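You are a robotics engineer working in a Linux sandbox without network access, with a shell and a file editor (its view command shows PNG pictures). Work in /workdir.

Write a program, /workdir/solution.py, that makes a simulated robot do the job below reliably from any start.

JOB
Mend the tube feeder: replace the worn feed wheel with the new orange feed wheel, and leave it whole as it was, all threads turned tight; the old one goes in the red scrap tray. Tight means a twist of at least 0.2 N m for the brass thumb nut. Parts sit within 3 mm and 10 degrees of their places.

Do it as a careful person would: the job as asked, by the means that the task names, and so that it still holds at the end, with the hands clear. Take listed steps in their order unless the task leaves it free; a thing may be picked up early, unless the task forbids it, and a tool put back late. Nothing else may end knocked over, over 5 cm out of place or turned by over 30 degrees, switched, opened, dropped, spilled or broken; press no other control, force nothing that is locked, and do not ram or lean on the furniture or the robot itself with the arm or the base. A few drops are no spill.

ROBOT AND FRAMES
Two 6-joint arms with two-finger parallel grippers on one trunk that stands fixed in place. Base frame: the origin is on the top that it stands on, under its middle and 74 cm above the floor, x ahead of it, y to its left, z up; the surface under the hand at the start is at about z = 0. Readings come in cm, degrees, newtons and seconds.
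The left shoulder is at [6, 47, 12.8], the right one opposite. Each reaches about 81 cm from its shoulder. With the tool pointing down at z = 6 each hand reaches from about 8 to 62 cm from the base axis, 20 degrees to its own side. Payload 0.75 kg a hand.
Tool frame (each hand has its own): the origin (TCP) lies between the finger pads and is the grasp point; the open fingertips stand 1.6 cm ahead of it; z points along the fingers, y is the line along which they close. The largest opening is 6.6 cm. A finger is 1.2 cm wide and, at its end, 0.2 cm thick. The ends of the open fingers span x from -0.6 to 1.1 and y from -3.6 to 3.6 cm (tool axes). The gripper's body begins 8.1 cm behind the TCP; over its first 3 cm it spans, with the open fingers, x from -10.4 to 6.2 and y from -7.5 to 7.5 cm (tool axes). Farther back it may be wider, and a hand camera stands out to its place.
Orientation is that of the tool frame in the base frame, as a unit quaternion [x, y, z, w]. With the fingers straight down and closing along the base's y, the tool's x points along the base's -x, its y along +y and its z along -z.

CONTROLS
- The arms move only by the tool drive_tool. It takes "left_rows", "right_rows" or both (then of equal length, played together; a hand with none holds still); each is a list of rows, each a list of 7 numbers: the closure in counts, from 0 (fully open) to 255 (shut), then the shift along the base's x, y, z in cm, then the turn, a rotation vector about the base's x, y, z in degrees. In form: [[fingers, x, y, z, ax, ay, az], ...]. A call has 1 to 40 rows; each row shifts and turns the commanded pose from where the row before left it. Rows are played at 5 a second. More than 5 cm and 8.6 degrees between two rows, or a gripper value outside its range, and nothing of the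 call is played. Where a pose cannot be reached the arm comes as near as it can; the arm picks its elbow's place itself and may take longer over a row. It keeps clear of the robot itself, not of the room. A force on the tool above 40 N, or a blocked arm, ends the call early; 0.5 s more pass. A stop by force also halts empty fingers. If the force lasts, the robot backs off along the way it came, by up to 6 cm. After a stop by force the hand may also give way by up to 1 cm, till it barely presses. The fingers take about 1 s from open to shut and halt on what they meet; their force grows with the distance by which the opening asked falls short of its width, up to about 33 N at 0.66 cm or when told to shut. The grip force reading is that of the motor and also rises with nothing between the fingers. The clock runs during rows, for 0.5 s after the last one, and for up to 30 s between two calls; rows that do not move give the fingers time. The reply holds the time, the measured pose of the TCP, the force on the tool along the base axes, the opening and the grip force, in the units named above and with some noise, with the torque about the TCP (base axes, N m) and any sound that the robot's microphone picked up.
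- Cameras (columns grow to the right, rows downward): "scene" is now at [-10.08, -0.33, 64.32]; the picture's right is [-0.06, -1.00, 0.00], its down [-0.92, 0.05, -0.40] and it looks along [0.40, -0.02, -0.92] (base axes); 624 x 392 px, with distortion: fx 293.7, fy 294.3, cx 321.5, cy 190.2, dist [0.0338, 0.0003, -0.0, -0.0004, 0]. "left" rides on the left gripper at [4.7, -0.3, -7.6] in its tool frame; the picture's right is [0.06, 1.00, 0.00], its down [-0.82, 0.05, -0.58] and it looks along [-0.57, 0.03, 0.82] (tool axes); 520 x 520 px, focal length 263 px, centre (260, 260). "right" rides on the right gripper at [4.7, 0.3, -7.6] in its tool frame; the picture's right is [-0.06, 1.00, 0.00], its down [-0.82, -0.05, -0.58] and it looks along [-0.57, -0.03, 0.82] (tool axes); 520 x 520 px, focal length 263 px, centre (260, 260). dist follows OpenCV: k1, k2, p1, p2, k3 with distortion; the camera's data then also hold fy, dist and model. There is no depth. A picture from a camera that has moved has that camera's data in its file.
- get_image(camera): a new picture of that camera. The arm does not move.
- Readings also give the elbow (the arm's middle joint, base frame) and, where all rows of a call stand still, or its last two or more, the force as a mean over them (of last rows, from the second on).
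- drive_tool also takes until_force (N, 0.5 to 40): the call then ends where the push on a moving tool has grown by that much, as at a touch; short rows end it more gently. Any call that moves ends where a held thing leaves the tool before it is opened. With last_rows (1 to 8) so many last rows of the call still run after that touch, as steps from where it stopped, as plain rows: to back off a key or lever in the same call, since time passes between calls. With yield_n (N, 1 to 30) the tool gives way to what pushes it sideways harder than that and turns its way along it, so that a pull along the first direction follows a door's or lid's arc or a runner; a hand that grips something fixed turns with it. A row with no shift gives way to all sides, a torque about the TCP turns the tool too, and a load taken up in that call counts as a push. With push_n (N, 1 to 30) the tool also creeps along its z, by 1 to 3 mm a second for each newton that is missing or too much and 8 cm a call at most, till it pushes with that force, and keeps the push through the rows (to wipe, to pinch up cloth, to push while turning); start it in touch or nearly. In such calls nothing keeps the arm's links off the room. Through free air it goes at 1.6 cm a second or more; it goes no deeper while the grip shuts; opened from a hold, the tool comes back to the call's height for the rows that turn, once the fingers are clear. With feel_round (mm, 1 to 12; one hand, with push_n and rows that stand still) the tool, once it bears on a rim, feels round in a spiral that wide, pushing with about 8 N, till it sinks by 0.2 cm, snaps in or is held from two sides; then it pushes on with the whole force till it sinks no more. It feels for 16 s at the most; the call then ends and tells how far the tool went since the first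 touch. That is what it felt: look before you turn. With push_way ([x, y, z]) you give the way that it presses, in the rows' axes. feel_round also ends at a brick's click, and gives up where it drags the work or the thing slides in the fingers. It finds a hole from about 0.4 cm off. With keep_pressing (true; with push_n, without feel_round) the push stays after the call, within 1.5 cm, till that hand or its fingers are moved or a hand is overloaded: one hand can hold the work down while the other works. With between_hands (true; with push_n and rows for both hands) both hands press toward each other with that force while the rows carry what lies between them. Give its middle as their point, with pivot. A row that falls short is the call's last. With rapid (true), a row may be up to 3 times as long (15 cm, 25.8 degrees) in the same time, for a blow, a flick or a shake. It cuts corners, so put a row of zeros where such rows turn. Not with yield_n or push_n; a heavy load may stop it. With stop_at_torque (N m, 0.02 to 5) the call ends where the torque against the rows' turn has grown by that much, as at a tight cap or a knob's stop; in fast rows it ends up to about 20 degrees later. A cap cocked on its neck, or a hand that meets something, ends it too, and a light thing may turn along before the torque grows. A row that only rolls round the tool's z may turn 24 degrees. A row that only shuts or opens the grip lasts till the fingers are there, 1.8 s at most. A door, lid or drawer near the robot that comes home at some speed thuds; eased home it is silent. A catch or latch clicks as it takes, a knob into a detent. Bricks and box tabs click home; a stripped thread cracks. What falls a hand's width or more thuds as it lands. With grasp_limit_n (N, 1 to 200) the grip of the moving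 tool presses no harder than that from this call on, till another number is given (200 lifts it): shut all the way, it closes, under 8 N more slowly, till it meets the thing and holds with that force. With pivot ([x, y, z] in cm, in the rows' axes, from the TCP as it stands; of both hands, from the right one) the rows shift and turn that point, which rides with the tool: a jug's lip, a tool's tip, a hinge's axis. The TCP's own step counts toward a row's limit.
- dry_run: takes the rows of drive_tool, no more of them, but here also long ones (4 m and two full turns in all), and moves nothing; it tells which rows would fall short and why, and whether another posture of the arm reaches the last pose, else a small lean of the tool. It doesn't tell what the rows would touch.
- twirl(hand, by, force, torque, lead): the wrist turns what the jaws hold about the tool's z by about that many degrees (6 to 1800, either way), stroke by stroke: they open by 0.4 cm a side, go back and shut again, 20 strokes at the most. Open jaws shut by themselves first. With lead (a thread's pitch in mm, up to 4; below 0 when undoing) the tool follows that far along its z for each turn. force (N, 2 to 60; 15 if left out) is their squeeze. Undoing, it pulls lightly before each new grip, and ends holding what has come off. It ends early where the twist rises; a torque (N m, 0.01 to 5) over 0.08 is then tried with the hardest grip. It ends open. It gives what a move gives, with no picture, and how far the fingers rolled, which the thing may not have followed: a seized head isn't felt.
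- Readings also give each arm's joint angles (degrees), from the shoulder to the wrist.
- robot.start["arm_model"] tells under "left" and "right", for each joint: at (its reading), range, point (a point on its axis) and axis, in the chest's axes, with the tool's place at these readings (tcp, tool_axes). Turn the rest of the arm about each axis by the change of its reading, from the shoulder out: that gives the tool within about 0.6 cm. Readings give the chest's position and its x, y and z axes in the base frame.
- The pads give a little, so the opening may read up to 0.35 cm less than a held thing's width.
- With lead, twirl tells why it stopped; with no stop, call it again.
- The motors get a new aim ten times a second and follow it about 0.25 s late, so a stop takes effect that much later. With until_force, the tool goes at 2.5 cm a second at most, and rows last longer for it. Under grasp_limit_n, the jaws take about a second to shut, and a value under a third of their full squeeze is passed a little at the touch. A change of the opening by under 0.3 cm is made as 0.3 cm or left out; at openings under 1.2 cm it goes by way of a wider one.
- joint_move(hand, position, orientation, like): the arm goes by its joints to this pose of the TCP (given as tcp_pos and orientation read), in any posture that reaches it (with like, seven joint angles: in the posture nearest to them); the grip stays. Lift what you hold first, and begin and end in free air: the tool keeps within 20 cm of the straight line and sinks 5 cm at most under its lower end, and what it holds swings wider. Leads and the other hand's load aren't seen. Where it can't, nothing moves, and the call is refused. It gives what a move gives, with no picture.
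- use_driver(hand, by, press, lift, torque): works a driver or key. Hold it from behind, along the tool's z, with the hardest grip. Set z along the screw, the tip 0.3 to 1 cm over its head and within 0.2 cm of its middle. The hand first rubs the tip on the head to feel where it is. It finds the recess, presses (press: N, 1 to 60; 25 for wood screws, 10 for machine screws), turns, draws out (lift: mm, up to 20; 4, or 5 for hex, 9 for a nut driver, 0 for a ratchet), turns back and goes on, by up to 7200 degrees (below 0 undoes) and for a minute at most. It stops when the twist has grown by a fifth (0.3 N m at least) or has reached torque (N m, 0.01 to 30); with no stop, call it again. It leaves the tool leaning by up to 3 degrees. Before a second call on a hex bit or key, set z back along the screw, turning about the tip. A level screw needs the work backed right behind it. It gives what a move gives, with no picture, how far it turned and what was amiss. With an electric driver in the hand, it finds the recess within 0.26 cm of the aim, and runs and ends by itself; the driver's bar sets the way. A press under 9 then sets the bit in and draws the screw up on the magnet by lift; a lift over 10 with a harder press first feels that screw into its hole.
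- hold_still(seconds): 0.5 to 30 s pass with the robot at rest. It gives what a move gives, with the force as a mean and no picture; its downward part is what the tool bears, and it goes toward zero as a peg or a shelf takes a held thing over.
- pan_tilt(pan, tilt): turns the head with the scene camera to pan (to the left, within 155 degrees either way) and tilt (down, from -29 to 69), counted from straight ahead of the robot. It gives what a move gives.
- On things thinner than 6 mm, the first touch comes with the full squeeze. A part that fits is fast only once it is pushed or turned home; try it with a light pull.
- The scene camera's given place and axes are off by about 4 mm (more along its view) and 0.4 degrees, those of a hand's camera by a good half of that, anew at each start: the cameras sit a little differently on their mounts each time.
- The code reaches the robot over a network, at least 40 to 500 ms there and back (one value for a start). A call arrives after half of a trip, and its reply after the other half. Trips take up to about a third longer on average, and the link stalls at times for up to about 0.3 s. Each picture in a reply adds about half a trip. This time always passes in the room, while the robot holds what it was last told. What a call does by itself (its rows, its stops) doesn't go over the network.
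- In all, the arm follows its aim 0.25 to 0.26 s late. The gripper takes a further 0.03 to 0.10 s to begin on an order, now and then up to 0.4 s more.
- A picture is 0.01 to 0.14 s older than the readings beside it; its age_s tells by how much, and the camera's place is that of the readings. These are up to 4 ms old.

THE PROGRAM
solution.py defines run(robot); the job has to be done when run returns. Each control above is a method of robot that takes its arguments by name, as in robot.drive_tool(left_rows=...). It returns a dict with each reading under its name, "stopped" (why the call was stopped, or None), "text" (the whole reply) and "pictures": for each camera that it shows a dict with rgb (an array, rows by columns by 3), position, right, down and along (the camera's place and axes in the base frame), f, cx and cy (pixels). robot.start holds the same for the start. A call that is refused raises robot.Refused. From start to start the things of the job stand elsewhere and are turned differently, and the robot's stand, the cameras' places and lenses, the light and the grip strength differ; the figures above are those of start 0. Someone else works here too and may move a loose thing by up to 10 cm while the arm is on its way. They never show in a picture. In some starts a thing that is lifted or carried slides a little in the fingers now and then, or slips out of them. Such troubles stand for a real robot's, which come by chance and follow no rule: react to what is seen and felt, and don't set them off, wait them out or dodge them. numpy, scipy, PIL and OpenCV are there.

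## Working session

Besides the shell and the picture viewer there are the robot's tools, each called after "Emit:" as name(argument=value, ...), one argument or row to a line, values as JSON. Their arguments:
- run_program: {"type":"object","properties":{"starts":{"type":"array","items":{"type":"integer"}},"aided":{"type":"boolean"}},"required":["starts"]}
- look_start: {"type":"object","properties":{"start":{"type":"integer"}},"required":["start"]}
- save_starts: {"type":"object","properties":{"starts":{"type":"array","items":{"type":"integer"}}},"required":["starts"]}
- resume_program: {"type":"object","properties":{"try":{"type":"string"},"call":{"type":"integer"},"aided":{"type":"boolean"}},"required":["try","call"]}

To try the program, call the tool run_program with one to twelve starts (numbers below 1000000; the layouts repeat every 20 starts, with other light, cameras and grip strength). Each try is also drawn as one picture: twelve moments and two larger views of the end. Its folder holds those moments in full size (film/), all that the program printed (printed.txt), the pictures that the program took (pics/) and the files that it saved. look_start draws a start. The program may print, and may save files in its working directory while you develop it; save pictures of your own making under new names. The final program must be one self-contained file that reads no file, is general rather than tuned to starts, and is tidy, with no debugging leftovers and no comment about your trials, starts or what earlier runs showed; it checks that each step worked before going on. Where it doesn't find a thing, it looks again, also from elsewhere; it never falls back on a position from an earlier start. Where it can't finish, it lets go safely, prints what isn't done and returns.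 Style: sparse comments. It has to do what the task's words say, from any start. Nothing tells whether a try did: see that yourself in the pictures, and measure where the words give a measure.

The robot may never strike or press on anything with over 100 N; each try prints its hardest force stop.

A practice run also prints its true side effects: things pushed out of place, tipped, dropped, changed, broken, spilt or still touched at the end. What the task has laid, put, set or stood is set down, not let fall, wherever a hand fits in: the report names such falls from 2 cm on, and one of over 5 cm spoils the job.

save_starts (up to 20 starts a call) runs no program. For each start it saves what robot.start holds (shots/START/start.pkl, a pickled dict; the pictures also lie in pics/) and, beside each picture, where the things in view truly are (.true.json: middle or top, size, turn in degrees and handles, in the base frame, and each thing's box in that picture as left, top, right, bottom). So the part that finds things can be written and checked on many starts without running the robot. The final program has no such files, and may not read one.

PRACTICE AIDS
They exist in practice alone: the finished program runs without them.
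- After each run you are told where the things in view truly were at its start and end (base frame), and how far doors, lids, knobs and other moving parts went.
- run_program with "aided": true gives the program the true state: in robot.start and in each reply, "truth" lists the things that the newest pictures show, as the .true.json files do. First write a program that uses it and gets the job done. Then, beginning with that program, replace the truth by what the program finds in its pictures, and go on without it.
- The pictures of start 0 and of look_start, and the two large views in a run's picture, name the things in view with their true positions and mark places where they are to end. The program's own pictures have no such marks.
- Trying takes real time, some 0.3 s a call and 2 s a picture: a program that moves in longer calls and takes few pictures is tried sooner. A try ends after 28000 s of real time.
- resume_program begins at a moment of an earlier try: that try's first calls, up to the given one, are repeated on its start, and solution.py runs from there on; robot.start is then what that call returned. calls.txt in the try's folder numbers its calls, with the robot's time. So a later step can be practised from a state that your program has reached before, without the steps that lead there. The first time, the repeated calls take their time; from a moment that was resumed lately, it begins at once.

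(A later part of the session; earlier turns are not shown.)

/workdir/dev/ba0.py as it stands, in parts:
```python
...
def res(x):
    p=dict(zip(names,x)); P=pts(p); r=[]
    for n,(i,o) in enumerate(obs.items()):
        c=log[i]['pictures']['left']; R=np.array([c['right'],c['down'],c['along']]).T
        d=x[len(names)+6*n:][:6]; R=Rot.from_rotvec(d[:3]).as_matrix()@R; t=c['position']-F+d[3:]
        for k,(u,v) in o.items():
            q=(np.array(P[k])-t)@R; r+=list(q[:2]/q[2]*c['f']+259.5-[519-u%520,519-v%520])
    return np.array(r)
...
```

View /workdir/view/a.png

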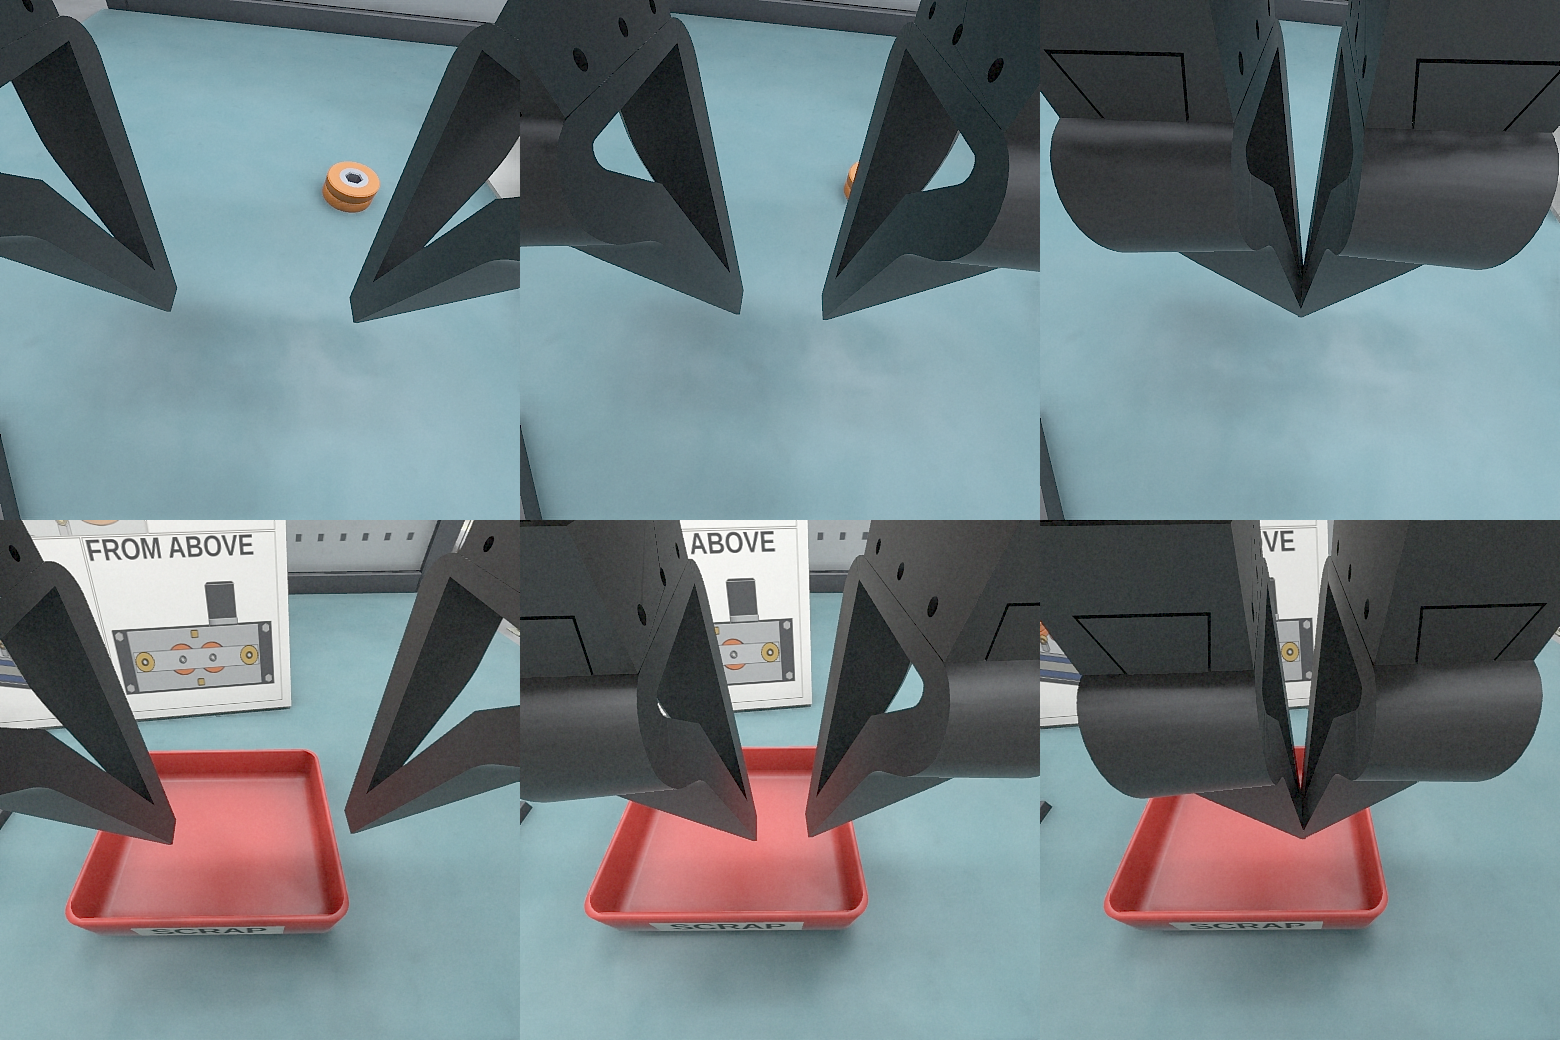

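```bash
cd /workdir; mkdir -p src; cat > src/10_vision.py <<'EOF'
import cv2
import numpy as np
from scipy.spatial.transform import Rotation

X, Y, Z = np.eye(3)
DOWN = np.diag([-1.0, 1.0, -1.0])
norm = np.linalg.norm


def turn(degrees):
    return Rotation.from_rotvec(np.radians(degrees)).as_matrix()


def turn_of(R):
    return np.degrees(Rotation.from_matrix(R).as_rotvec())


def pose(p=(0, 0, 0), R=np.eye(3)):
    T = np.eye(4)
    T[:3, :3], T[:3, 3] = R, p
    return T


def inv(T):
    return pose(-T[:3, :3].T @ T[:3, 3], T[:3, :3].T)


def apply(T, P):
    return np.asarray(P, float) @ T[:3, :3].T + T[:3, 3]


def wrap(angle, period=360.0):
    return (angle + period / 2) % period - period / 2


# ---------------------------------------------------------------- pictures and edge fitting

class Picture:
    def __init__(self, data):
        self.rgb = np.ascontiguousarray(data["rgb"][..., :3])
        self.soft = cv2.GaussianBlur(self.rgb.astype(np.float32), (0, 0), 0.7)
        self.f = np.array([data["f"], data.get("fy", data["f"])])
        self.c = np.array([data["cx"], data["cy"]]) - 0.5
        self.k1 = data["dist"][0] if "dist" in data else 0.0
        u, _, v = np.linalg.svd(np.array([data["right"], data["down"], data["along"]]).T)
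        self.given = pose(data["position"], u @ v)
        self.free = np.zeros(self.rgb.shape[:2], np.uint8)
        self.free[3:-3, 3:-3] = 1

    def pixels(self, Q):
        n = Q[..., :2] / np.maximum(Q[..., 2:], 0.3)
        return n * (1 + self.k1 * (n * n).sum(-1, keepdims=True)) * self.f + self.c

    def rays(self, uv):
        d = n = (np.asarray(uv, float) - self.c) / self.f
        for _ in range(4):
            n = d / (1 + self.k1 * (n * n).sum(-1, keepdims=True))
        return np.concatenate([n, np.ones_like(n[..., :1])], -1)

    def on_level(self, cam, uv, z):
        d = self.rays(uv) @ cam[:3, :3].T
        return cam[:3, 3] + d * (z - cam[2, 3]) / np.minimum(d[..., 2:], -1e-3)

    def shows(self, uv):
        h, w = self.free.shape
        u = np.clip(np.rint(uv[..., 0]), 0, w - 1).astype(int)
        v = np.clip(np.rint(uv[..., 1]), 0, h - 1).astype(int)
        return self.free[v, u] > 0

    def colours(self, uv):
        flat = uv.reshape(len(uv), -1, 2).astype(np.float32)
        out = cv2.remap(self.soft, flat, None, cv2.INTER_LINEAR, borderMode=cv2.BORDER_REPLICATE)
        return out.reshape(uv.shape[:-1] + (3,))


def edge_rows(P, along, inward, tint):
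    """One row an edge point: place, direction, the way into the face, the colour that grows that way."""
    P = np.atleast_2d(P)
    return np.hstack([np.broadcast_to(np.asarray(a, float), P.shape) for a in (P, along, inward, tint)])


def line(a, b, inward, tint, gap=0.3):
    a, b = np.asarray(a, float), np.asarray(b, float)
    n = max(1, int(norm(b - a) / gap))
    s = (np.arange(n)[:, None] + 0.5) / n
    return edge_rows(a + s * (b - a), (b - a) / norm(b - a), inward, tint)


def circle(centre, radius, tint, n=48):
    a = np.arange(n) * 2 * np.pi / n
    out = np.c_[np.cos(a), np.sin(a), 0 * a]
    return edge_rows(centre + radius * out, np.cross(Z, out), -out, tint)


def polygon(corners, tint, gap=0.3):
    corners = np.asarray(corners, float)
    return np.vstack([line(a, b, np.cross(Z, b - a) / norm(b - a), tint, gap)
                      for a, b in zip(corners, np.roll(corners, -1, 0))])


def hexagon(centre, radius, yaw=0.0):
    a = np.radians(yaw + 60 * np.arange(6))
    return centre + radius * np.c_[np.cos(a), np.sin(a), 0 * a]


def rectangle(x, y, z):
    return [(x, y, z), (-x, y, z), (-x, -y, z), (x, -y, z)]


def flanks(a, b, radius, eye, tint, gap=0.3):
    """The two outlines of a cylinder from a to b."""
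    a, b = np.asarray(a, float), np.asarray(b, float)
    axis = (b - a) / norm(b - a)
    v = eye - a - (eye - a) @ axis * axis
    c = min(radius / max(norm(v), 1e-6), 1.0)
    v = v / max(norm(v), 1e-6)
    outs = [c * v + s * np.sqrt(1 - c * c) * np.cross(axis, v) for s in (-1, 1)]
    return np.vstack([line(a + radius * o, b + radius * o, -o, tint, gap) for o in outs])


def hidden(P, eye, boxes=(), rods=()):
    """Which points lie behind boxes (low, high) or upright rods (x, y, radius, foot, top)."""
    d = eye - P
    d = d / norm(d, axis=1, keepdims=True)
    d[np.abs(d) < 1e-9] = 1e-9
    out = np.zeros(len(P), bool)
    for low, high in boxes:
        a, b = (np.add(low, 0.02) - P) / d, (np.subtract(high, 0.02) - P) / d
        out |= np.maximum(np.minimum(a, b).max(1), 0.03) < np.maximum(a, b).min(1)
    for x, y, radius, foot, top in rods:
        q = P[:, :2] - (x, y)
        a, b = (d[:, :2] ** 2).sum(1), (q * d[:, :2]).sum(1)
        root = np.sqrt(np.maximum(b * b - a * ((q * q).sum(1) - (radius - 0.02) ** 2), 0))
        lo, hi = (foot + 0.02 - P[:, 2]) / d[:, 2], (top - 0.02 - P[:, 2]) / d[:, 2]
        enter = np.maximum(np.maximum((-b - root) / a, np.minimum(lo, hi)), 0.03)
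        out |= enter < np.minimum((-b + root) / a, np.maximum(lo, hi))
    return out


def project_edges(pic, T, E):
    """The rows that show in the picture, with their pixels and inward normals; T is model to camera."""
    Q = apply(T, E[:, :3])
    uv = pic.pixels(Q)
    t = pic.pixels(apply(T, E[:, :3] + 0.01 * E[:, 3:6])) - uv
    w = pic.pixels(apply(T, E[:, :3] + 0.01 * E[:, 6:9])) - uv
    n = np.c_[-t[:, 1], t[:, 0]] / np.maximum(norm(t, axis=1, keepdims=True), 1e-9)
    n *= np.where((n * w).sum(1, keepdims=True) < 0, -1, 1)
    keep = (Q[:, 2] > 2) & pic.shows(uv)
    return E[keep], uv[keep], n[keep]


def edge_profiles(pic, E, uv, n, reach):
    s = np.arange(-reach - 2, reach + 3.0)
    t = np.c_[n[:, 1], -n[:, 0]]
    grid = uv[:, None, None] + s[:, None, None] * n[:, None, None] + np.array([-1.2, 0, 1.2])[:, None] * t[:, None, None]
    colour = pic.colours(grid).mean(2)
    slope = (colour[:, 2:] - colour[:, :-2]) / 2
    tinted = (slope * E[:, None, 9:]).sum(2)
    plain = ~E[:, 9:].any(1)
    tinted[plain] = norm(slope[plain], axis=2) / 1.73
    return tinted


def match_edges(pic, E, uv, n, spread):
    """For each edge point, the offset along its normal to the best edge nearby, and its strength."""
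    reach = int(2.5 * spread + 1.5)
    g = edge_profiles(pic, E, uv, n, reach)
    a, b, c = g[:, :-2], g[:, 1:-1], g[:, 2:]
    offset = np.arange(-reach, reach + 1) + np.clip((c - a) / np.maximum(2 * (2 * b - a - c), 1e-6), -0.5, 0.5)
    merit = np.where((b >= a) & (b >= c), np.maximum(b - 2, 0), 0) * np.exp(-0.5 * (offset / (1.5 * spread)) ** 2)
    i, k = np.arange(len(E)), merit.argmax(1)
    return offset[i, k], np.where(merit[i, k] > 0, np.minimum((b[i, k] - 2) / 8, 1), 0)


def fit_edges(pic, T, model, spreads=(4, 2.5, 1.5, 1, 0.7), slack=(2, 2, 2, 8, 8, 8), about=(0, 0, 0), prior=None):
    """Move a model (a function of the eye's place) onto the picture's edges.

    slack: how far it may shift (cm) and turn (degrees) from prior, in its own axes.
    Returns the model-to-camera pose, the share of edge points that fit, and their number.
    """
    centre = pose(about)
    prior = T if prior is None else prior
    stiff = np.diag(1 / np.square(slack))
    share, count = 0.0, 0
    for spread in spreads:
        E, uv, n = project_edges(pic, T, model(inv(T)[:3, 3]))
        if len(E) < 8:
            return T, 0.0, 0
        offset, strength = match_edges(pic, E, uv, n, spread)
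        goal = uv + n * offset[:, None]
        moves = [pose(0.01 * a) for a in np.eye(3)] + [centre @ pose(R=turn(0.01 * a)) @ inv(centre) for a in np.eye(3)]
        J = np.array([((pic.pixels(apply(T @ m, E[:, :3])) - uv) * n).sum(1) for m in moves]).T / 0.01
        for _ in range(3):
            r = ((goal - pic.pixels(apply(T, E[:, :3]))) * n).sum(1)
            w = 0.3 * strength / (1 + (r / spread) ** 2) ** 2 / spread ** 2
            D = inv(prior @ centre) @ T @ centre
            away = np.r_[D[:3, 3], turn_of(D[:3, :3])]
            step = np.linalg.solve(J.T @ (J * w[:, None]) + stiff, J.T @ (w * r) - stiff @ away)
            T = T @ centre @ pose(step[:3], turn(step[3:])) @ inv(centre)
        r = ((goal - pic.pixels(apply(T, E[:, :3]))) * n).sum(1)
        count = float((np.minimum(2 * strength, 1) * np.exp(-0.5 * (r / 0.8) ** 2)).sum())
        share = count / len(E)
    return T, share, count


def search_edges(pic, T, model, reach=44, rolls=(-9, -6, -3, 0, 3, 6, 9), scales=(0.94, 1, 1.06), keep=5):
    """Likely model-to-camera poses, from sliding the model's edges over the picture."""
    small = cv2.resize(cv2.GaussianBlur(pic.soft, (0, 0), 1.0), None, fx=0.5, fy=0.5, interpolation=cv2.INTER_AREA)
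    gx, gy = (cv2.Sobel(small, cv2.CV_32F, *d, scale=1 / 8) for d in ((1, 0), (0, 1)))
    free = cv2.resize(pic.free, small.shape[1::-1], interpolation=cv2.INTER_NEAREST)
    m = reach // 2
    maps = {}

    def response(tint, way):
        if (tint, way) not in maps:
            a = way * np.pi / 6
            along, across = ((gx * c + gy * s) @ np.float32(tint)
                             for c, s in ((np.cos(a), np.sin(a)), (-np.sin(a), np.cos(a))))
            g = np.clip((along - np.abs(across) - 1) / 8, 0, 1).astype(np.float32) * free
            g = cv2.GaussianBlur(cv2.dilate(g, np.ones((3, 3), np.uint8)), (0, 0), 0.8)
            maps[tint, way] = np.pad(g - cv2.blur(g, (21, 21)), 2 * m)
        return maps[tint, way]

    E = model(inv(T)[:3, 3])
    E = E[E[:, 9:].any(1)]
    E = project_edges(pic, T, E)[0]
    if len(E) < 8:
        return []
    middle = apply(T, E[:, :3]).mean(0)
    found = []
    for roll in rolls:
        for scale in scales:
            S = pose(middle * (scale - 1)) @ pose(R=turn(roll * middle / norm(middle))) @ T
            rows, uv, n = project_edges(pic, S, E)
            total = np.zeros((2 * m + 1, 2 * m + 1), np.float32)
            ways = np.rint(np.arctan2(n[:, 1], n[:, 0]) * 6 / np.pi).astype(int) % 12
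            for row, (u, v), way in zip(rows, np.rint((uv - 0.5) / 2).astype(int) + m, ways):
                total += response(tuple(row[9:]), way)[v:v + 2 * m + 1, u:u + 2 * m + 1]
            v, u = np.unravel_index(total.argmax(), total.shape)
            a, b = middle / norm(middle), pic.rays(pic.pixels(middle) + 2.0 * np.array([u - m, v - m]))
            found.append((total[v, u], pose(R=turn(np.degrees(np.cross(a, b / norm(b))))) @ S))
    return [S for _, S in sorted(found, key=lambda x: -x[0])[:keep]]
EOF
cat > dev/dv.py <<'EOF'
import glob, pickle, sys, json
for f in sorted(glob.glob('/workdir/src/[0-7]*.py')): exec(compile(open(f).read(), f, 'exec'))
np.set_printoptions(precision=2, suppress=True, linewidth=170)
def draw(pic, T, E, scale=2, im=None, col=(0,255,0), gamma=.8):
    if im is None:
        im=cv2.resize((255*(pic.rgb/255.)**gamma).astype(np.uint8),None,fx=scale,fy=scale,interpolation=cv2.INTER_CUBIC)
    E,uv,n=project_edges(pic,T,E)
    if len(E)==0: return im
    off,st=match_edges(pic,E,uv,n,.7)
    for p,o,s in zip(uv,off,st):
        q=np.rint((p+.5)*scale-.5).astype(int)
        c=col if s>.3 and abs(o)<.8 else (255,0,255)
        cv2.rectangle(im,(q[0],q[1]),(q[0]+1,q[1]+1),c,-1)
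    return im
def sheet(ims, cols, path='/workdir/view/a.png'):
    ims=list(ims)
    while len(ims)%cols: ims.append(np.zeros_like(ims[0]))
    cv2.imwrite(path, np.vstack([np.hstack(ims[i:i+cols]) for i in range(0,len(ims),cols)])[...,::-1])
def tool_of(o,side): return pose(o[side+'_tcp_pos'],Rotation.from_quat(o[side+'_orientation']).as_matrix())
EOF
cat > dev/fing.py <<'EOF'
from dv import *
log=pickle.load(open('/workdir/runs/003_start16/log.pkl','rb'))
for i in (16,39):
    l=log[i]; pic=Picture(l['pic']); C=inv(tool_of(l['o'],l['side']))@pic.given; print(C.round(4).tolist())
pic=Picture(log[16]['pic']); C=inv(tool_of(log[16]['o'],'left'))@pic.given
def tri(obs,sg):
    A=[];b=[]
    for w,(u,v) in obs:
        d=C[:3,:3]@pic.rays([519-u,519-v]); d/=norm(d); M=np.eye(3)-np.outer(d,d)
        A.append(M); b.append(M@(C[:3,3]-sg*Y*w/2))
    return np.linalg.lstsq(np.vstack(A),np.hstack(b),rcond=None)[0]
print('A',tri([(6.61,(171,311)),(3,(220,314)),(0,(261,317))],1))
print('B',tri([(6.61,(177,288)),(3,(223,291))],1))
print('knee',tri([(6.61,(95,35)),(3,(164,30)),(0,(241,27))],1))
print('outer',tri([(3,(47,246)),(0,(140,252))],1))
print('hole',tri([(6.61,(70,41)),(3,(158,43)),(0,(238,47))],1))
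print('A',tri([(6.61,(355,322)),(3,(303,320)),(0,(261,317))],-1))
print('B',tri([(6.61,(350,298)),(3,(302,296))],-1))
print('outer',tri([(3,(477,268)),(0,(383,265))],-1))
print('bump',tri([(6.61,(497,260)),(3,(394,257)),(0,(298,253))],-1))
EOF
cd dev; python3 fing.py
```

```text
[[0.0587, -0.8174, -0.5731, 4.6596], [0.9983, 0.0481, 0.0336, -0.2569], [0.0001, -0.5741, 0.8188, -7.6153], [0.0, 0.0, 0.0, 1.0]]
[[-0.0601, -0.8166, -0.574, 4.7317], [0.9982, -0.0479, -0.0364, 0.3518], [0.0022, -0.5752, 0.818, -7.5442], [0.0, 0.0, 0.0, 1.0]]
A [ 0.88 -0.09  1.37]
B [-0.11 -0.06  1.42]
knee [-2.6   0.62 -5.77]
outer [ 2.3   1.75 -4.32]
hole [-1.57  0.54 -5.84]
A [ 0.97 -0.09  1.22]
B [-0.04 -0.1   1.36]
outer [ 2.13 -2.14 -4.04]
bump [ 1.95 -0.79 -4.02]
```

```bash
cd /workdir/dev; cat > fing2.py <<'EOF'
from dv import *
from scipy.optimize import least_squares
NOM={s:pose((4.7,-0.3*g,-7.58), (lambda m:(lambda u,_,v:u@v)(*np.linalg.svd(m)))(np.array([[0.059*g,-0.817,-0.5735],[0.9983,0.048*g,0.035*g],[0.0,-0.5745,0.8185]]))) for s,g in (('left',1),('right',-1))}
data=[]
ids={}
def add(key,pic,side,w): data.append((ids.setdefault(key,len(ids)),Picture(pic),side,w))
Cs={'left':[],'right':[]}
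for i in range(20):
    s=pickle.load(open(f'/workdir/shots/{i}/start.pkl','rb'))
    for side in NOM:
        add((i,side),s['pictures'][side],side,s[side+'_gripper_width']); Cs[side].append(inv(tool_of(s,side))@data[-1][1].given)
for side in NOM: print(np.mean(Cs[side],0).round(4).tolist(), np.std(Cs[side],0)[:3,3])
for i in (3,9,16):
    log=pickle.load(open(f'/workdir/runs/003_start{i}/log.pkl','rb'))
    for l in log[16:22]+log[39:45]: add((i,l['side']),l['pic'],l['side'],l['o'][l['side']+'_gripper_width'])
G=np.array([.65,0,1.5, -.45,0,1.55, -2.6,.6,-5.7, 2.1,1.95,-4.1])
def segs(G,w):
    A,B,K,O=G.reshape(4,3); out=[]
    for sg in (1,-1):
        f=lambda p:(p+[0,w/2,0])*[1,sg,1]
        out+= [(f(A+.1*(B-A)),f(A+.9*(B-A)),Y*sg,6),(f(B+.03*(K-B)),f(B+.75*(K-B)),Y*sg,30),(f(A+.03*(O-A)),f(A+.7*(O-A)),-X,26)]
    return out
def model(G,w):
    return np.vstack([line(a,b,i,(-.33,-.33,-.33),norm(b-a)/(n+.01)) for a,b,i,n in segs(G,w)])
D=np.zeros((len(ids),6))
def camT(d,side): return inv(NOM[side]@pose(d[:3],turn(d[3:])))
for it,spread in enumerate((8,5,3,2,1,.7,.7)):
    M=[]
    for k,pic,side,w in data:
        E=model(G,w); E=np.c_[E,np.arange(len(E))]
        E,uv,n=project_edges(pic,camT(D[k],side),E); off,st=match_edges(pic,E[:,:12],uv,n,spread)
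        M.append((E[:,12].astype(int),uv+n*off[:,None],n,st))
    def res(G,D,sel=None):
        out=[]
        for (k,pic,side,w),(idx,goal,n,st) in zip(data,M):
            out.append(((goal-pic.pixels(apply(camT(D[k],side),model(G,w)[idx,:3])))*n).sum(1))
        return np.concatenate(out)
    own=np.concatenate([np.full(len(m[0]),d[0]) for d,m in zip(data,M)]); st=np.concatenate([m[3] for m in M])
    for _ in range(2):
        r=res(G,D); J=np.zeros((len(r),12+D.size))
        for j in range(12): J[:,j]=(res(G+1e-3*np.eye(12)[j],D)-r)/1e-3
        for j in range(6): J[np.arange(len(r)),12+own*6+j]=(res(G,D+1e-3*np.eye(6)[j])-r)/1e-3
        wt=st/(1+(r/spread)**2)**2/spread**2
        pr=np.r_[np.full(12,1.),np.tile(1/np.array([.15,.15,.25,.25,.25,.25])**2,len(D))]
        dx=-np.linalg.solve(J.T@(J*wt[:,None])+np.diag(pr),J.T@(wt*r)+pr*np.r_[np.zeros(12),D.ravel()])
        G=G+dx[:12]; D=D+dx[12:].reshape(-1,6)
    print(spread,G.round(3),np.median(np.abs(r)))
print(D.mean(0),D.std(0)); print(D[:8])
sheet([draw(p,camT(D[k],s),model(G,w),1) for k,p,s,w in [data[i] for i in (0,3,20,43,44,51)]],3)
EOF
python3 fing2.py
```

```text
[[0.0601, -0.8169, -0.5737, 4.6939], [0.9982, 0.0495, 0.034, -0.2853], [0.0006, -0.5747, 0.8184, -7.6043], [0.0, 0.0, 0.0, 1.0]] [0.04 0.03 0.02]
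[[-0.06, -0.8168, -0.5738, 4.6898], [0.9982, -0.049, -0.0346, 0.2875], [0.0001, -0.5749, 0.8182, -7.5303], [0.0, 0.0, 0.0, 1.0]] [0.05 0.04 0.01]
8 [ 0.88 -0.01  1.71 -0.22  0.03  1.43 -3.08  0.81 -6.54  2.07  2.75 -4.4 ] 0.5506351734877297
5 [ 0.91  0.01  1.67 -0.1  -0.01  1.59 -3.21  0.86 -6.87  2.06  2.85 -4.39] 0.21328951942828756
3 [ 0.91  0.02  1.66 -0.09 -0.01  1.56 -3.28  0.88 -7.09  2.13  3.07 -4.78] 0.11980040283511793
2 [ 0.91  0.02  1.66 -0.09 -0.01  1.56 -3.36  0.91 -7.32  2.19  3.23 -5.12] 0.09802033618880102
1 [ 0.91  0.02  1.65 -0.08 -0.01  1.55 -3.59  0.97 -7.95  2.29  3.47 -5.62] 0.08541883938622849
0.7 [ 0.91  0.02  1.65 -0.08 -0.01  1.55 -3.68  1.   -8.18  2.36  3.62 -5.97] 0.08814779832631714
0.7 [ 0.91  0.02  1.64 -0.08 -0.01  1.55 -3.68  1.   -8.19  2.36  3.63 -6.  ] 0.08994906797796212
[ 0.01  0.    0.   -0.   -0.02 -0.  ] [0.14 0.15 0.25 0.13 0.17 0.15]
[[-0.03  0.39  0.08  0.1   0.31 -0.21]
 [ 0.15 -0.1  -0.19  0.19 -0.1  -0.3 ]
 [ 0.21 -0.14 -0.27  0.    0.08 -0.22]
 [-0.05  0.14 -0.07  0.09  0.06 -0.  ]
 [ 0.2   0.17  0.19  0.14  0.14 -0.12]
 [ 0.07 -0.12 -0.33 -0.25 -0.16  0.11]
 [-0.08 -0.2  -0.12 -0.08  0.16  0.02]
 [ 0.12  0.19  0.06 -0.04 -0.29  0.16]]
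```

```bash
cd /workdir; cat > src/20_models.py <<'EOF'


# ---------------------------------------------------------------- shapes (cm)

BRIGHT, DARK, PLAIN = (0.33, 0.33, 0.33), (-0.33, -0.33, -0.33), (0, 0, 0)
METAL, BLACK = (0.7, 0.15, 0.15), (0, -0.5, -0.5)
ORANGE, BRASS = (0.8, 0, -0.8), (0.5, 0.3, -0.8)

FINGER = np.array([(0.91, 0.02, 1.64), (-0.08, 0.0, 1.55), (-2.6, 0.7, -5.3), (1.95, 2.6, -3.85)])
FINGER_HULLS = ([(0.91, 0, 1.66), (-0.1, 0, 1.58), (-2.8, 0.7, -5.8), (-2.2, 0.6, -6.6), (2.1, 0.8, -4.0), (2.1, 3.0, -4.6), (-2.5, 3, -6)],
                [(2.15, 0.7, -3.7), (2.15, 3.9, -3.7), (2.6, 0.7, -4.6), (2.6, 3.9, -4.6), (-2.8, 0.7, -6.0), (-2.8, 6, -6.0), (-2.8, 0.7, -7), (1.5, 0.7, -7), (1.5, 6, -6.5)])


def finger_edges(width):
    rows = []
    for side in (1, -1):
        near, far, knee, heel = (FINGER + (0, width / 2, 0)) * (1, side, 1)
        rows += [line(near + 0.1 * (far - near), near + 0.9 * (far - near), side * Y, DARK, 0.12),
                 line(far + 0.03 * (knee - far), far + 0.8 * (knee - far), side * Y, DARK, 0.2),
                 line(near + 0.03 * (heel - near), near + 0.7 * (heel - near), -X, DARK, 0.17)]
    return np.vstack(rows)


def mask_out(pic, T, points, margin):
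    hull = cv2.convexHull(np.clip(pic.pixels(apply(T, points)), -4000, 4000).astype(np.int32))
    cv2.fillConvexPoly(pic.free, hull, 0)
    cv2.polylines(pic.free, [hull], True, 0, 2 * margin)


def mask_fingers(pic, mount, width):
    for side in (1, -1):
        for hull in FINGER_HULLS:
            mask_out(pic, inv(mount), (np.array(hull) + (0, width / 2, 0)) * (1, side, 1), 4)
EOF
cat > dev/ba1.py <<'EOF'
from dv import *
P0=dict(dx=4.3,dy=9.8,dz=5.0,bx=4.6,by=12.0,bz=.6,hx=3.75,hy=11.1,hz=1.0,hr=.62,gx=3.5,gz=6.6,gr=.42,gl=.6,pr=.8,my=-3.,mz=2.6,mr=1.8,mx=10.,nr=1.4,nh=.45,wr=2.2,sh=.55,rx=1.4,ry=9.5)
def model(p,eye,vis=True):
    globals().update(p); E=[]
    E.append(polygon(rectangle(dx,dy,dz),METAL))
    c=np.array(rectangle(bx,by,0.))
    for a,b in zip(c,np.roll(c,-1,0)):
        inn=np.cross(Z,b-a)/norm(b-a); 
        if (eye0-a)@inn<0: E.append(line(a,b,Z,BLACK))
        else: E.append(line(a+bz*Z,b+bz*Z,inn,BLACK))
    for q in rectangle(hx,hy,hz): E.append(polygon(hexagon(np.array(q),hr),BRIGHT,.19))
    for s in (1,-1):
        E.append(flanks((s*gx-gl,0,gz),(s*gx+gl,0,gz),gr,eye,BRASS,.22))
        E.append(flanks((0,8*s,5.2),(0,8*s,9.2),pr,eye,PLAIN))
        E.append(circle((0,8*s,12.3),nr,BRASS)); E.append(circle((0,8*s,12.3),nh,DARK,20)); E.append(circle((0,2.3*s,10.3),sh,PLAIN,20))
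    E.append(flanks((6,my,mz),(9.5,my,mz),mr,eye,BLACK))
    E.append(circle((0,-2.3,7.6),wr,ORANGE))
    E.append(polygon(rectangle(rx,ry,10.3),PLAIN))
    E=np.vstack(E); E=np.c_[E,np.arange(len(E))]
    if vis:
        E=E[~hidden(E[:,:3],eye,[((-dx,-dy,4.6),(dx,dy,dz)),((-4,-9.5,0),(4,9.5,4.7)),((-1.4,-9.5,9.3),(1.4,9.5,10.3))]+[((s*gx-.4,-.35,5),(s*gx+.4,.35,6.3)) for s in (1,-1)],
           [(0,8*s,r,a,b) for s in (1,-1) for r,a,b in ((.78,5,9.3),(1.36,11,12.3),(.9,10.3,11))]+[(0,2.3*s,r,a,b) for s in (1,-1) for r,a,b in ((2.17,5.6,7.6),(1,7.6,9.2))])]
    return E
_line=line
def line(a,b,inward,tint,gap=.3):
    n=max(2,int(round(norm(np.subtract(b,a))/gap/4))*4) if gap!=.19 else 3
    return _line(a,b,inward,tint,norm(np.subtract(b,a))/(n+.01))
def m12(p):
    def f(eye):
        global eye0; eye0=eye; return model(p,eye)[:,:12]
    return f
def calibrate(pic,tool,w):
    C=inv(tool)@pic.given
    T,sh,n=fit_edges(pic,inv(C),lambda e:finger_edges(w),(8,5,3,2,1,.7),(.2,.2,.25,.15,.15,.15),C[:3,3])
    return inv(T),sh
if __name__=='__main__':
  import time
  data=[]
  for i in (3,9,16):
    log=pickle.load(open(f'/workdir/runs/003_start{i}/log.pkl','rb'))
    for base in (0,23):
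        l=log[base+16]; C,sh=calibrate(Picture(l['pic']),tool_of(l['o'],l['side']),6.6); print(i,C[:3,3],sh)
        for l in log[base:base+16]:
            pic=Picture(l['pic']); mask_fingers(pic,C,6.6); tool=tool_of(l['o'],l['side'])
            T0=inv(tool@C)@pose(l['F']); t=time.time()
            fits=[fit_edges(pic,S,m12(P0),about=(0,0,6)) for S in search_edges(pic,T0,m12(P0),keep=3)]
            T,sh,n=max(fits,key=lambda x:x[2])
            true=pose(l['F'])@inv(T)@inv(C)
            print(l['side'],[round(f[1],2) for f in fits],int(n),true[:3,3]-tool[:3,3],turn_of(true[:3,:3]@tool[:3,:3].T),round(time.time()-t,1)) if i==9 else None
            data.append(dict(pic=pic,T=T,C=C,l=l,start=i,share=sh))
  print(np.round([d['share'] for d in data],2))
  pickle.dump([{k:v for k,v in d.items() if k!='pic'} for d in data],open('ba1.pkl','wb'))
  sheet([draw(d['pic'],d['T'],m12(P0)(inv(d['T'])[:3,3]),1)[::-1,::-1] for d in [data[i] for i in (1,7,28,33,55,78)]],3)
EOF
cd dev; time python3 ba1.py
```

```text
3 [ 4.94 -0.4  -7.61] 0.9803423154375692
3 [ 4.51  0.36 -7.68] 0.962253440276996
9 [ 4.92 -0.22 -7.76] 0.9766378473712815
left [0.61, 0.61, 0.61] 394 [ 0.68  0.07 -0.09] [ 2.72 -2.61 -3.86] 0.3
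left [0.55, 0.55, 0.53] 314 [ 0.62  0.06 -0.13] [ 3.3  -2.81 -4.52] 0.3
left [0.61, 0.69, 0.67] 298 [0.53 0.14 0.33] [ 3.5  -3.1  -4.98] 0.4
left [0.59, 0.6, 0.63] 222 [0.49 0.05 0.43] [ 3.61 -3.11 -4.74] 0.4
left [0.61, 0.66, 0.68] 297 [0.52 0.13 0.37] [ 3.35 -2.99 -4.91] 0.4
left [0.71, 0.71, 0.71] 299 [0.54 0.21 0.3 ] [ 3.37 -3.16 -4.79] 0.4
left [0.64, 0.64, 0.64] 396 [0.67 0.23 0.25] [ 3.22 -2.66 -5.17] 0.5
left [0.52, 0.53, 0.52] 308 [0.57 0.12 0.09] [ 2.97 -2.98 -4.7 ] 0.4
left [0.6, 0.6, 0.6] 359 [ 0.52 -0.07 -0.04] [ 3.45 -3.4  -4.09] 0.4
left [0.5, 0.46, 0.5] 279 [ 0.57 -0.    0.04] [ 3.5  -3.3  -4.58] 0.4
left [0.72, 0.72, 0.72] 455 [ 0.32  0.57 -0.15] [ 3.51 -3.26 -5.36] 0.3
left [0.8, 0.8, 0.8] 359 [0.79 0.24 0.41] [ 3.16 -2.52 -4.99] 0.3
left [0.71, 0.7, 0.69] 349 [0.61 0.03 0.13] [ 3.21 -2.92 -4.73] 0.3
left [0.58, 0.58, 0.58] 348 [0.61 0.05 0.22] [ 3.42 -2.79 -4.7 ] 0.3
left [0.68, 0.68, 0.68] 351 [ 0.49 -0.33  0.61] [ 3.2  -3.81 -4.38] 0.4
left [0.61, 0.61, 0.54] 254 [ 0.69 -0.05  0.07] [ 3.64 -2.05 -4.58] 0.4
9 [ 4.18  0.38 -7.25] 0.9808953591429593
right [0.63, 0.63, 0.63] 391 [ 0.12 -0.3   0.08] [-0.22  2.61  1.77] 0.4
right [0.61, 0.58, 0.56] 291 [-0.17 -0.42  0.45] [0.68 2.23 0.76] 0.4
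right [0.73, 0.72, 0.72] 296 [-0.25 -0.35  0.42] [-0.1   2.55  0.12] 0.4
right [0.65, 0.66, 0.66] 231 [-0.29 -0.31  0.41] [-0.09  2.28 -0.17] 0.4
right [0.72, 0.72, 0.72] 295 [-0.24 -0.36  0.43] [-0.1   2.63  0.14] 0.4
right [0.74, 0.74, 0.74] 302 [-0.25 -0.4   0.4 ] [ 0.17  2.42 -0.07] 0.4
right [0.68, 0.68, 0.68] 415 [-0.13 -0.39  0.37] [0.07 2.94 0.32] 0.4
right [0.56, 0.56, 0.56] 329 [-0.08 -0.28  0.3 ] [-0.16  3.02  0.69] 0.4
right [0.6, 0.6, 0.6] 365 [-0.08 -0.26  0.35] [-0.16  2.84  1.23] 0.4
right [0.55, 0.55, 0.55] 322 [-0.08 -0.25  0.25] [-0.33  2.92  0.63] 0.4
right [0.68, 0.68, 0.68] 427 [-0.1  -0.48  0.48] [ 0.77  2.26 -0.25] 0.4
right [0.71, 0.71, 0.71] 307 [-0.06 -0.4   0.51] [-0.02  3.34  0.77] 0.3
right [0.7, 0.7, 0.7] 350 [-0.02 -0.27  0.32] [-0.18  2.84  0.9 ] 0.3
right [0.62, 0.62, 0.62] 379 [-0.09 -0.31  0.4 ] [-0.15  2.96  0.75] 0.3
right [0.71, 0.71, 0.71] 324 [-0.2  -0.5  -0.21] [-1.61  2.37 -0.53] 0.4
right [0.57, 0.57, 0.57] 282 [ 0.03 -0.18  0.28] [-0.22  3.39  0.9 ] 0.4
16 [ 4.68 -0.19 -7.45] 0.9642302994527178
16 [ 4.71  0.36 -7.7 ] 0.9732231476023281
[0.65 0.59 0.73 0.62 0.72 0.77 0.66 0.53 0.57 0.52 0.72 0.69 0.71 0.61 0.69 0.53 0.62 0.58 0.72 0.63 0.73 0.73 0.69 0.6  0.63 0.58 0.66 0.79 0.72 0.66 0.7  0.56 0.61
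 0.55 0.69 0.63 0.68 0.71 0.64 0.53 0.6  0.5  0.72 0.8  0.71 0.58 0.68 0.54 0.63 0.61 0.72 0.66 0.72 0.74 0.68 0.56 0.6  0.55 0.68 0.71 0.7  0.62 0.71 0.57 0.61 0.56
 0.68 0.6  0.69 0.76 0.63 0.52 0.58 0.52 0.72 0.75 0.67 0.59 0.69 0.55 0.58 0.56 0.6  0.46 0.6  0.71 0.62 0.59 0.58 0.59 0.69 0.65 0.67 0.52 0.69 0.63]
real	0m31.323s
user	0m29.958s
sys	0m1.528s
```

View /workdir/view/a.png

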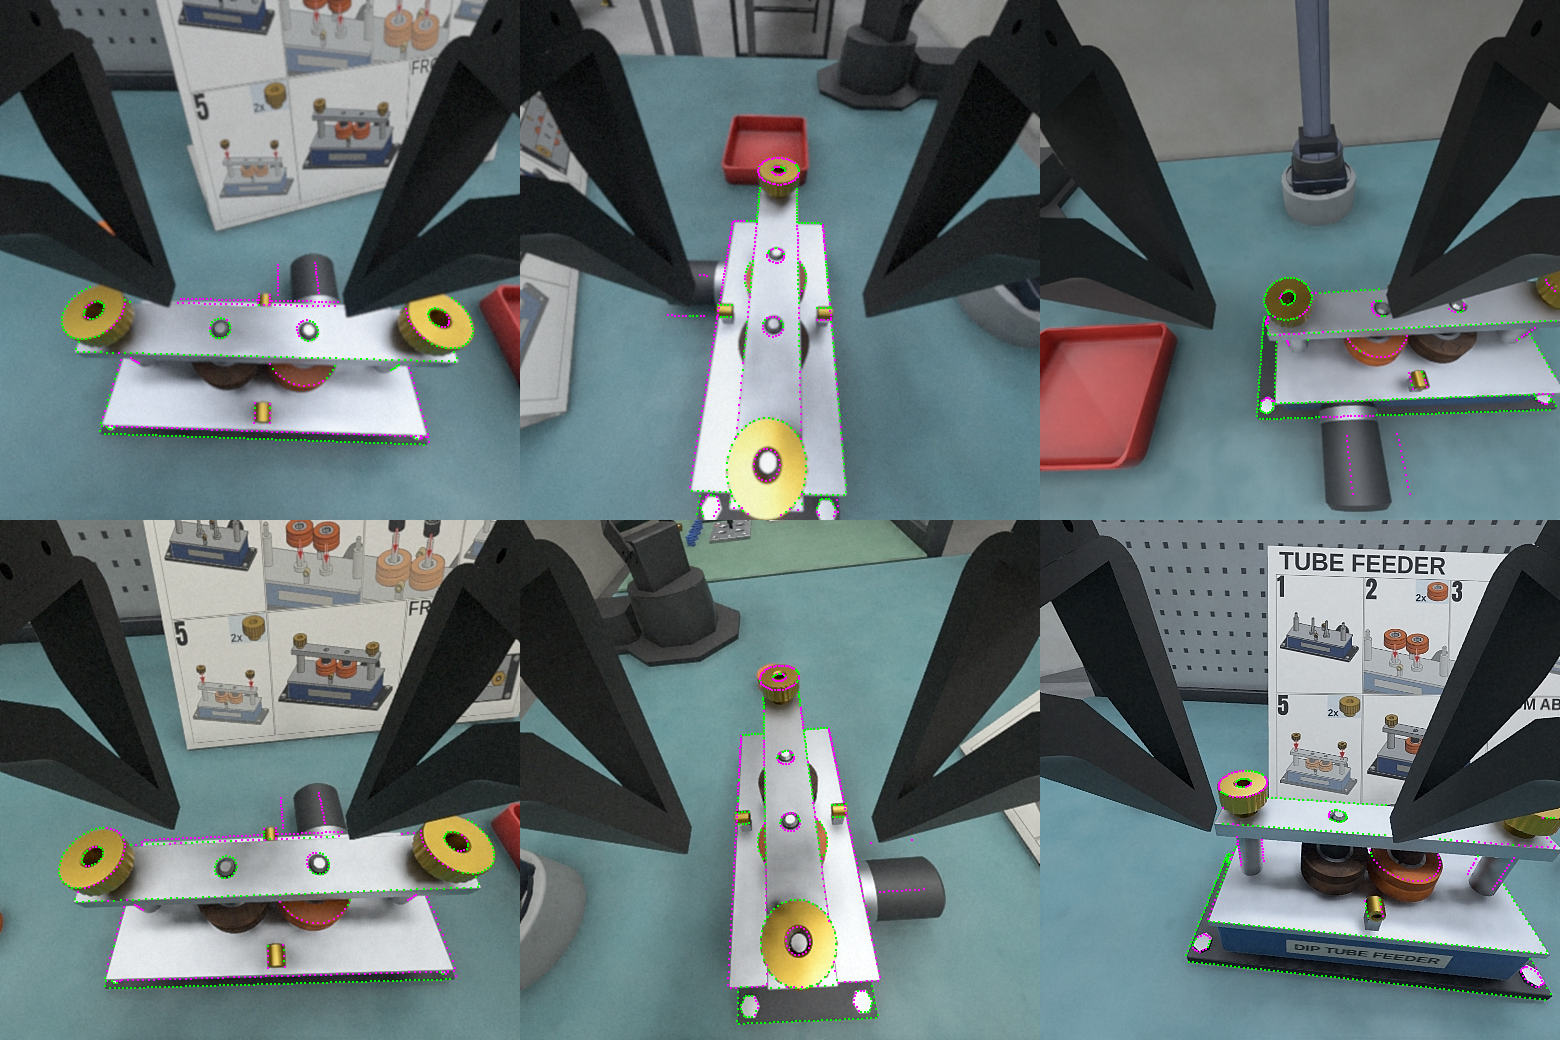

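```bash
cd /workdir/dev; cat > ba2.py <<'EOF'
from ba1 import *
import ba1
data=pickle.load(open('ba1.pkl','rb'))
for d in data:
    d['pic']=Picture(d['l']['pic']); mask_fingers(d['pic'],d['C'],6.6)
P=dict(P0,my=-5.)
keys=[k for k in P if k not in('mx','gl')]
for spread in (3,2,1.5,1,.8,.7,.7):
    H=np.zeros((len(keys),)*2); g=np.zeros(len(keys)); rs=[]
    for d in data:
        pic=d['pic']; d['T'],d['share'],_=fit_edges(pic,d['T'],m12(P),(spread,spread),about=(0,0,6)); T=d['T']; eye=inv(T)[:3,3]; ba1.eye0=eye
        E,uv,n=project_edges(pic,T,model(P,eye)); idx=E[:,12].astype(int); r,st=match_edges(pic,E[:,:12],uv,n,spread)
        w=st/(1+(r/spread)**2)**2; full=len(model(P,eye,False))
        Jp=[]
        for k in keys:
            M=model({**P,k:P[k]+1e-4},eye,False)
            Jp.append(((pic.pixels(apply(T,M[idx,:3]))-uv)*n).sum(1)/1e-4 if len(M)==full else 0*r)
        Jp=np.array(Jp).T
        Jc=np.array([((pic.pixels(apply(T@m,E[:,:3]))-uv)*n).sum(1)/.01 for m in [pose(.01*a) for a in np.eye(3)]+[pose(R=turn(.01*a)) for a in np.eye(3)]]).T
        A=Jp.T@(Jp*w[:,None]);B=Jp.T@(Jc*w[:,None]);Dm=np.linalg.inv(Jc.T@(Jc*w[:,None]))
        H+=A-B@Dm@B.T; g+=Jp.T@(w*r)-B@Dm@(Jc.T@(w*r))
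    dx=np.linalg.solve(H+np.eye(len(keys)),g)
    for k,v in zip(keys,dx): P[k]+=1.3*v
    print(spread,np.mean([d['share'] for d in data]))
print({k:round(float(v),3) for k,v in P.items()})
out=[]
for d in data:
    l=d['l']; tool=tool_of(l['o'],l['side']); true=pose(l['F'])@inv(d['T'])@inv(d['C']); d['true']=true; d['tool']=tool
pickle.dump([{k:v for k,v in d.items() if k!='pic'} for d in data],open('ba2.pkl','wb'))
sheet([draw(d['pic'],d['T'],m12(P)(inv(d['T'])[:3,3]),2)[::-1,::-1][400:,100:900] for d in [data[i] for i in (34,23,28,78)]],2)
EOF
time python3 ba2.py
```

```text
3 0.6085339124521737
2 0.8417087842444865
1.5 0.8639582168522768
1 0.8684341742455034
0.8 0.8693143827940837
0.7 0.8692127046521544
0.7 0.8694188455406205
{'dx': 4.153, 'dy': 9.665, 'dz': 4.993, 'bx': 4.51, 'by': 11.81, 'bz': 0.769, 'hx': 3.61, 'hy': 10.912, 'hz': 1.194, 'hr': 0.631, 'gx': 3.5, 'gz': 6.535, 'gr': 0.436, 'gl': 0.6, 'pr': 0.792, 'my': -4.497, 'mz': 2.36, 'mr': 2.077, 'mx': 10.0, 'nr': 1.352, 'nh': 0.493, 'wr': 2.202, 'sh': 0.525, 'rx': 1.366, 'ry': 9.462}
real	1m4.647s
user	1m4.339s
sys	0m0.460s
```

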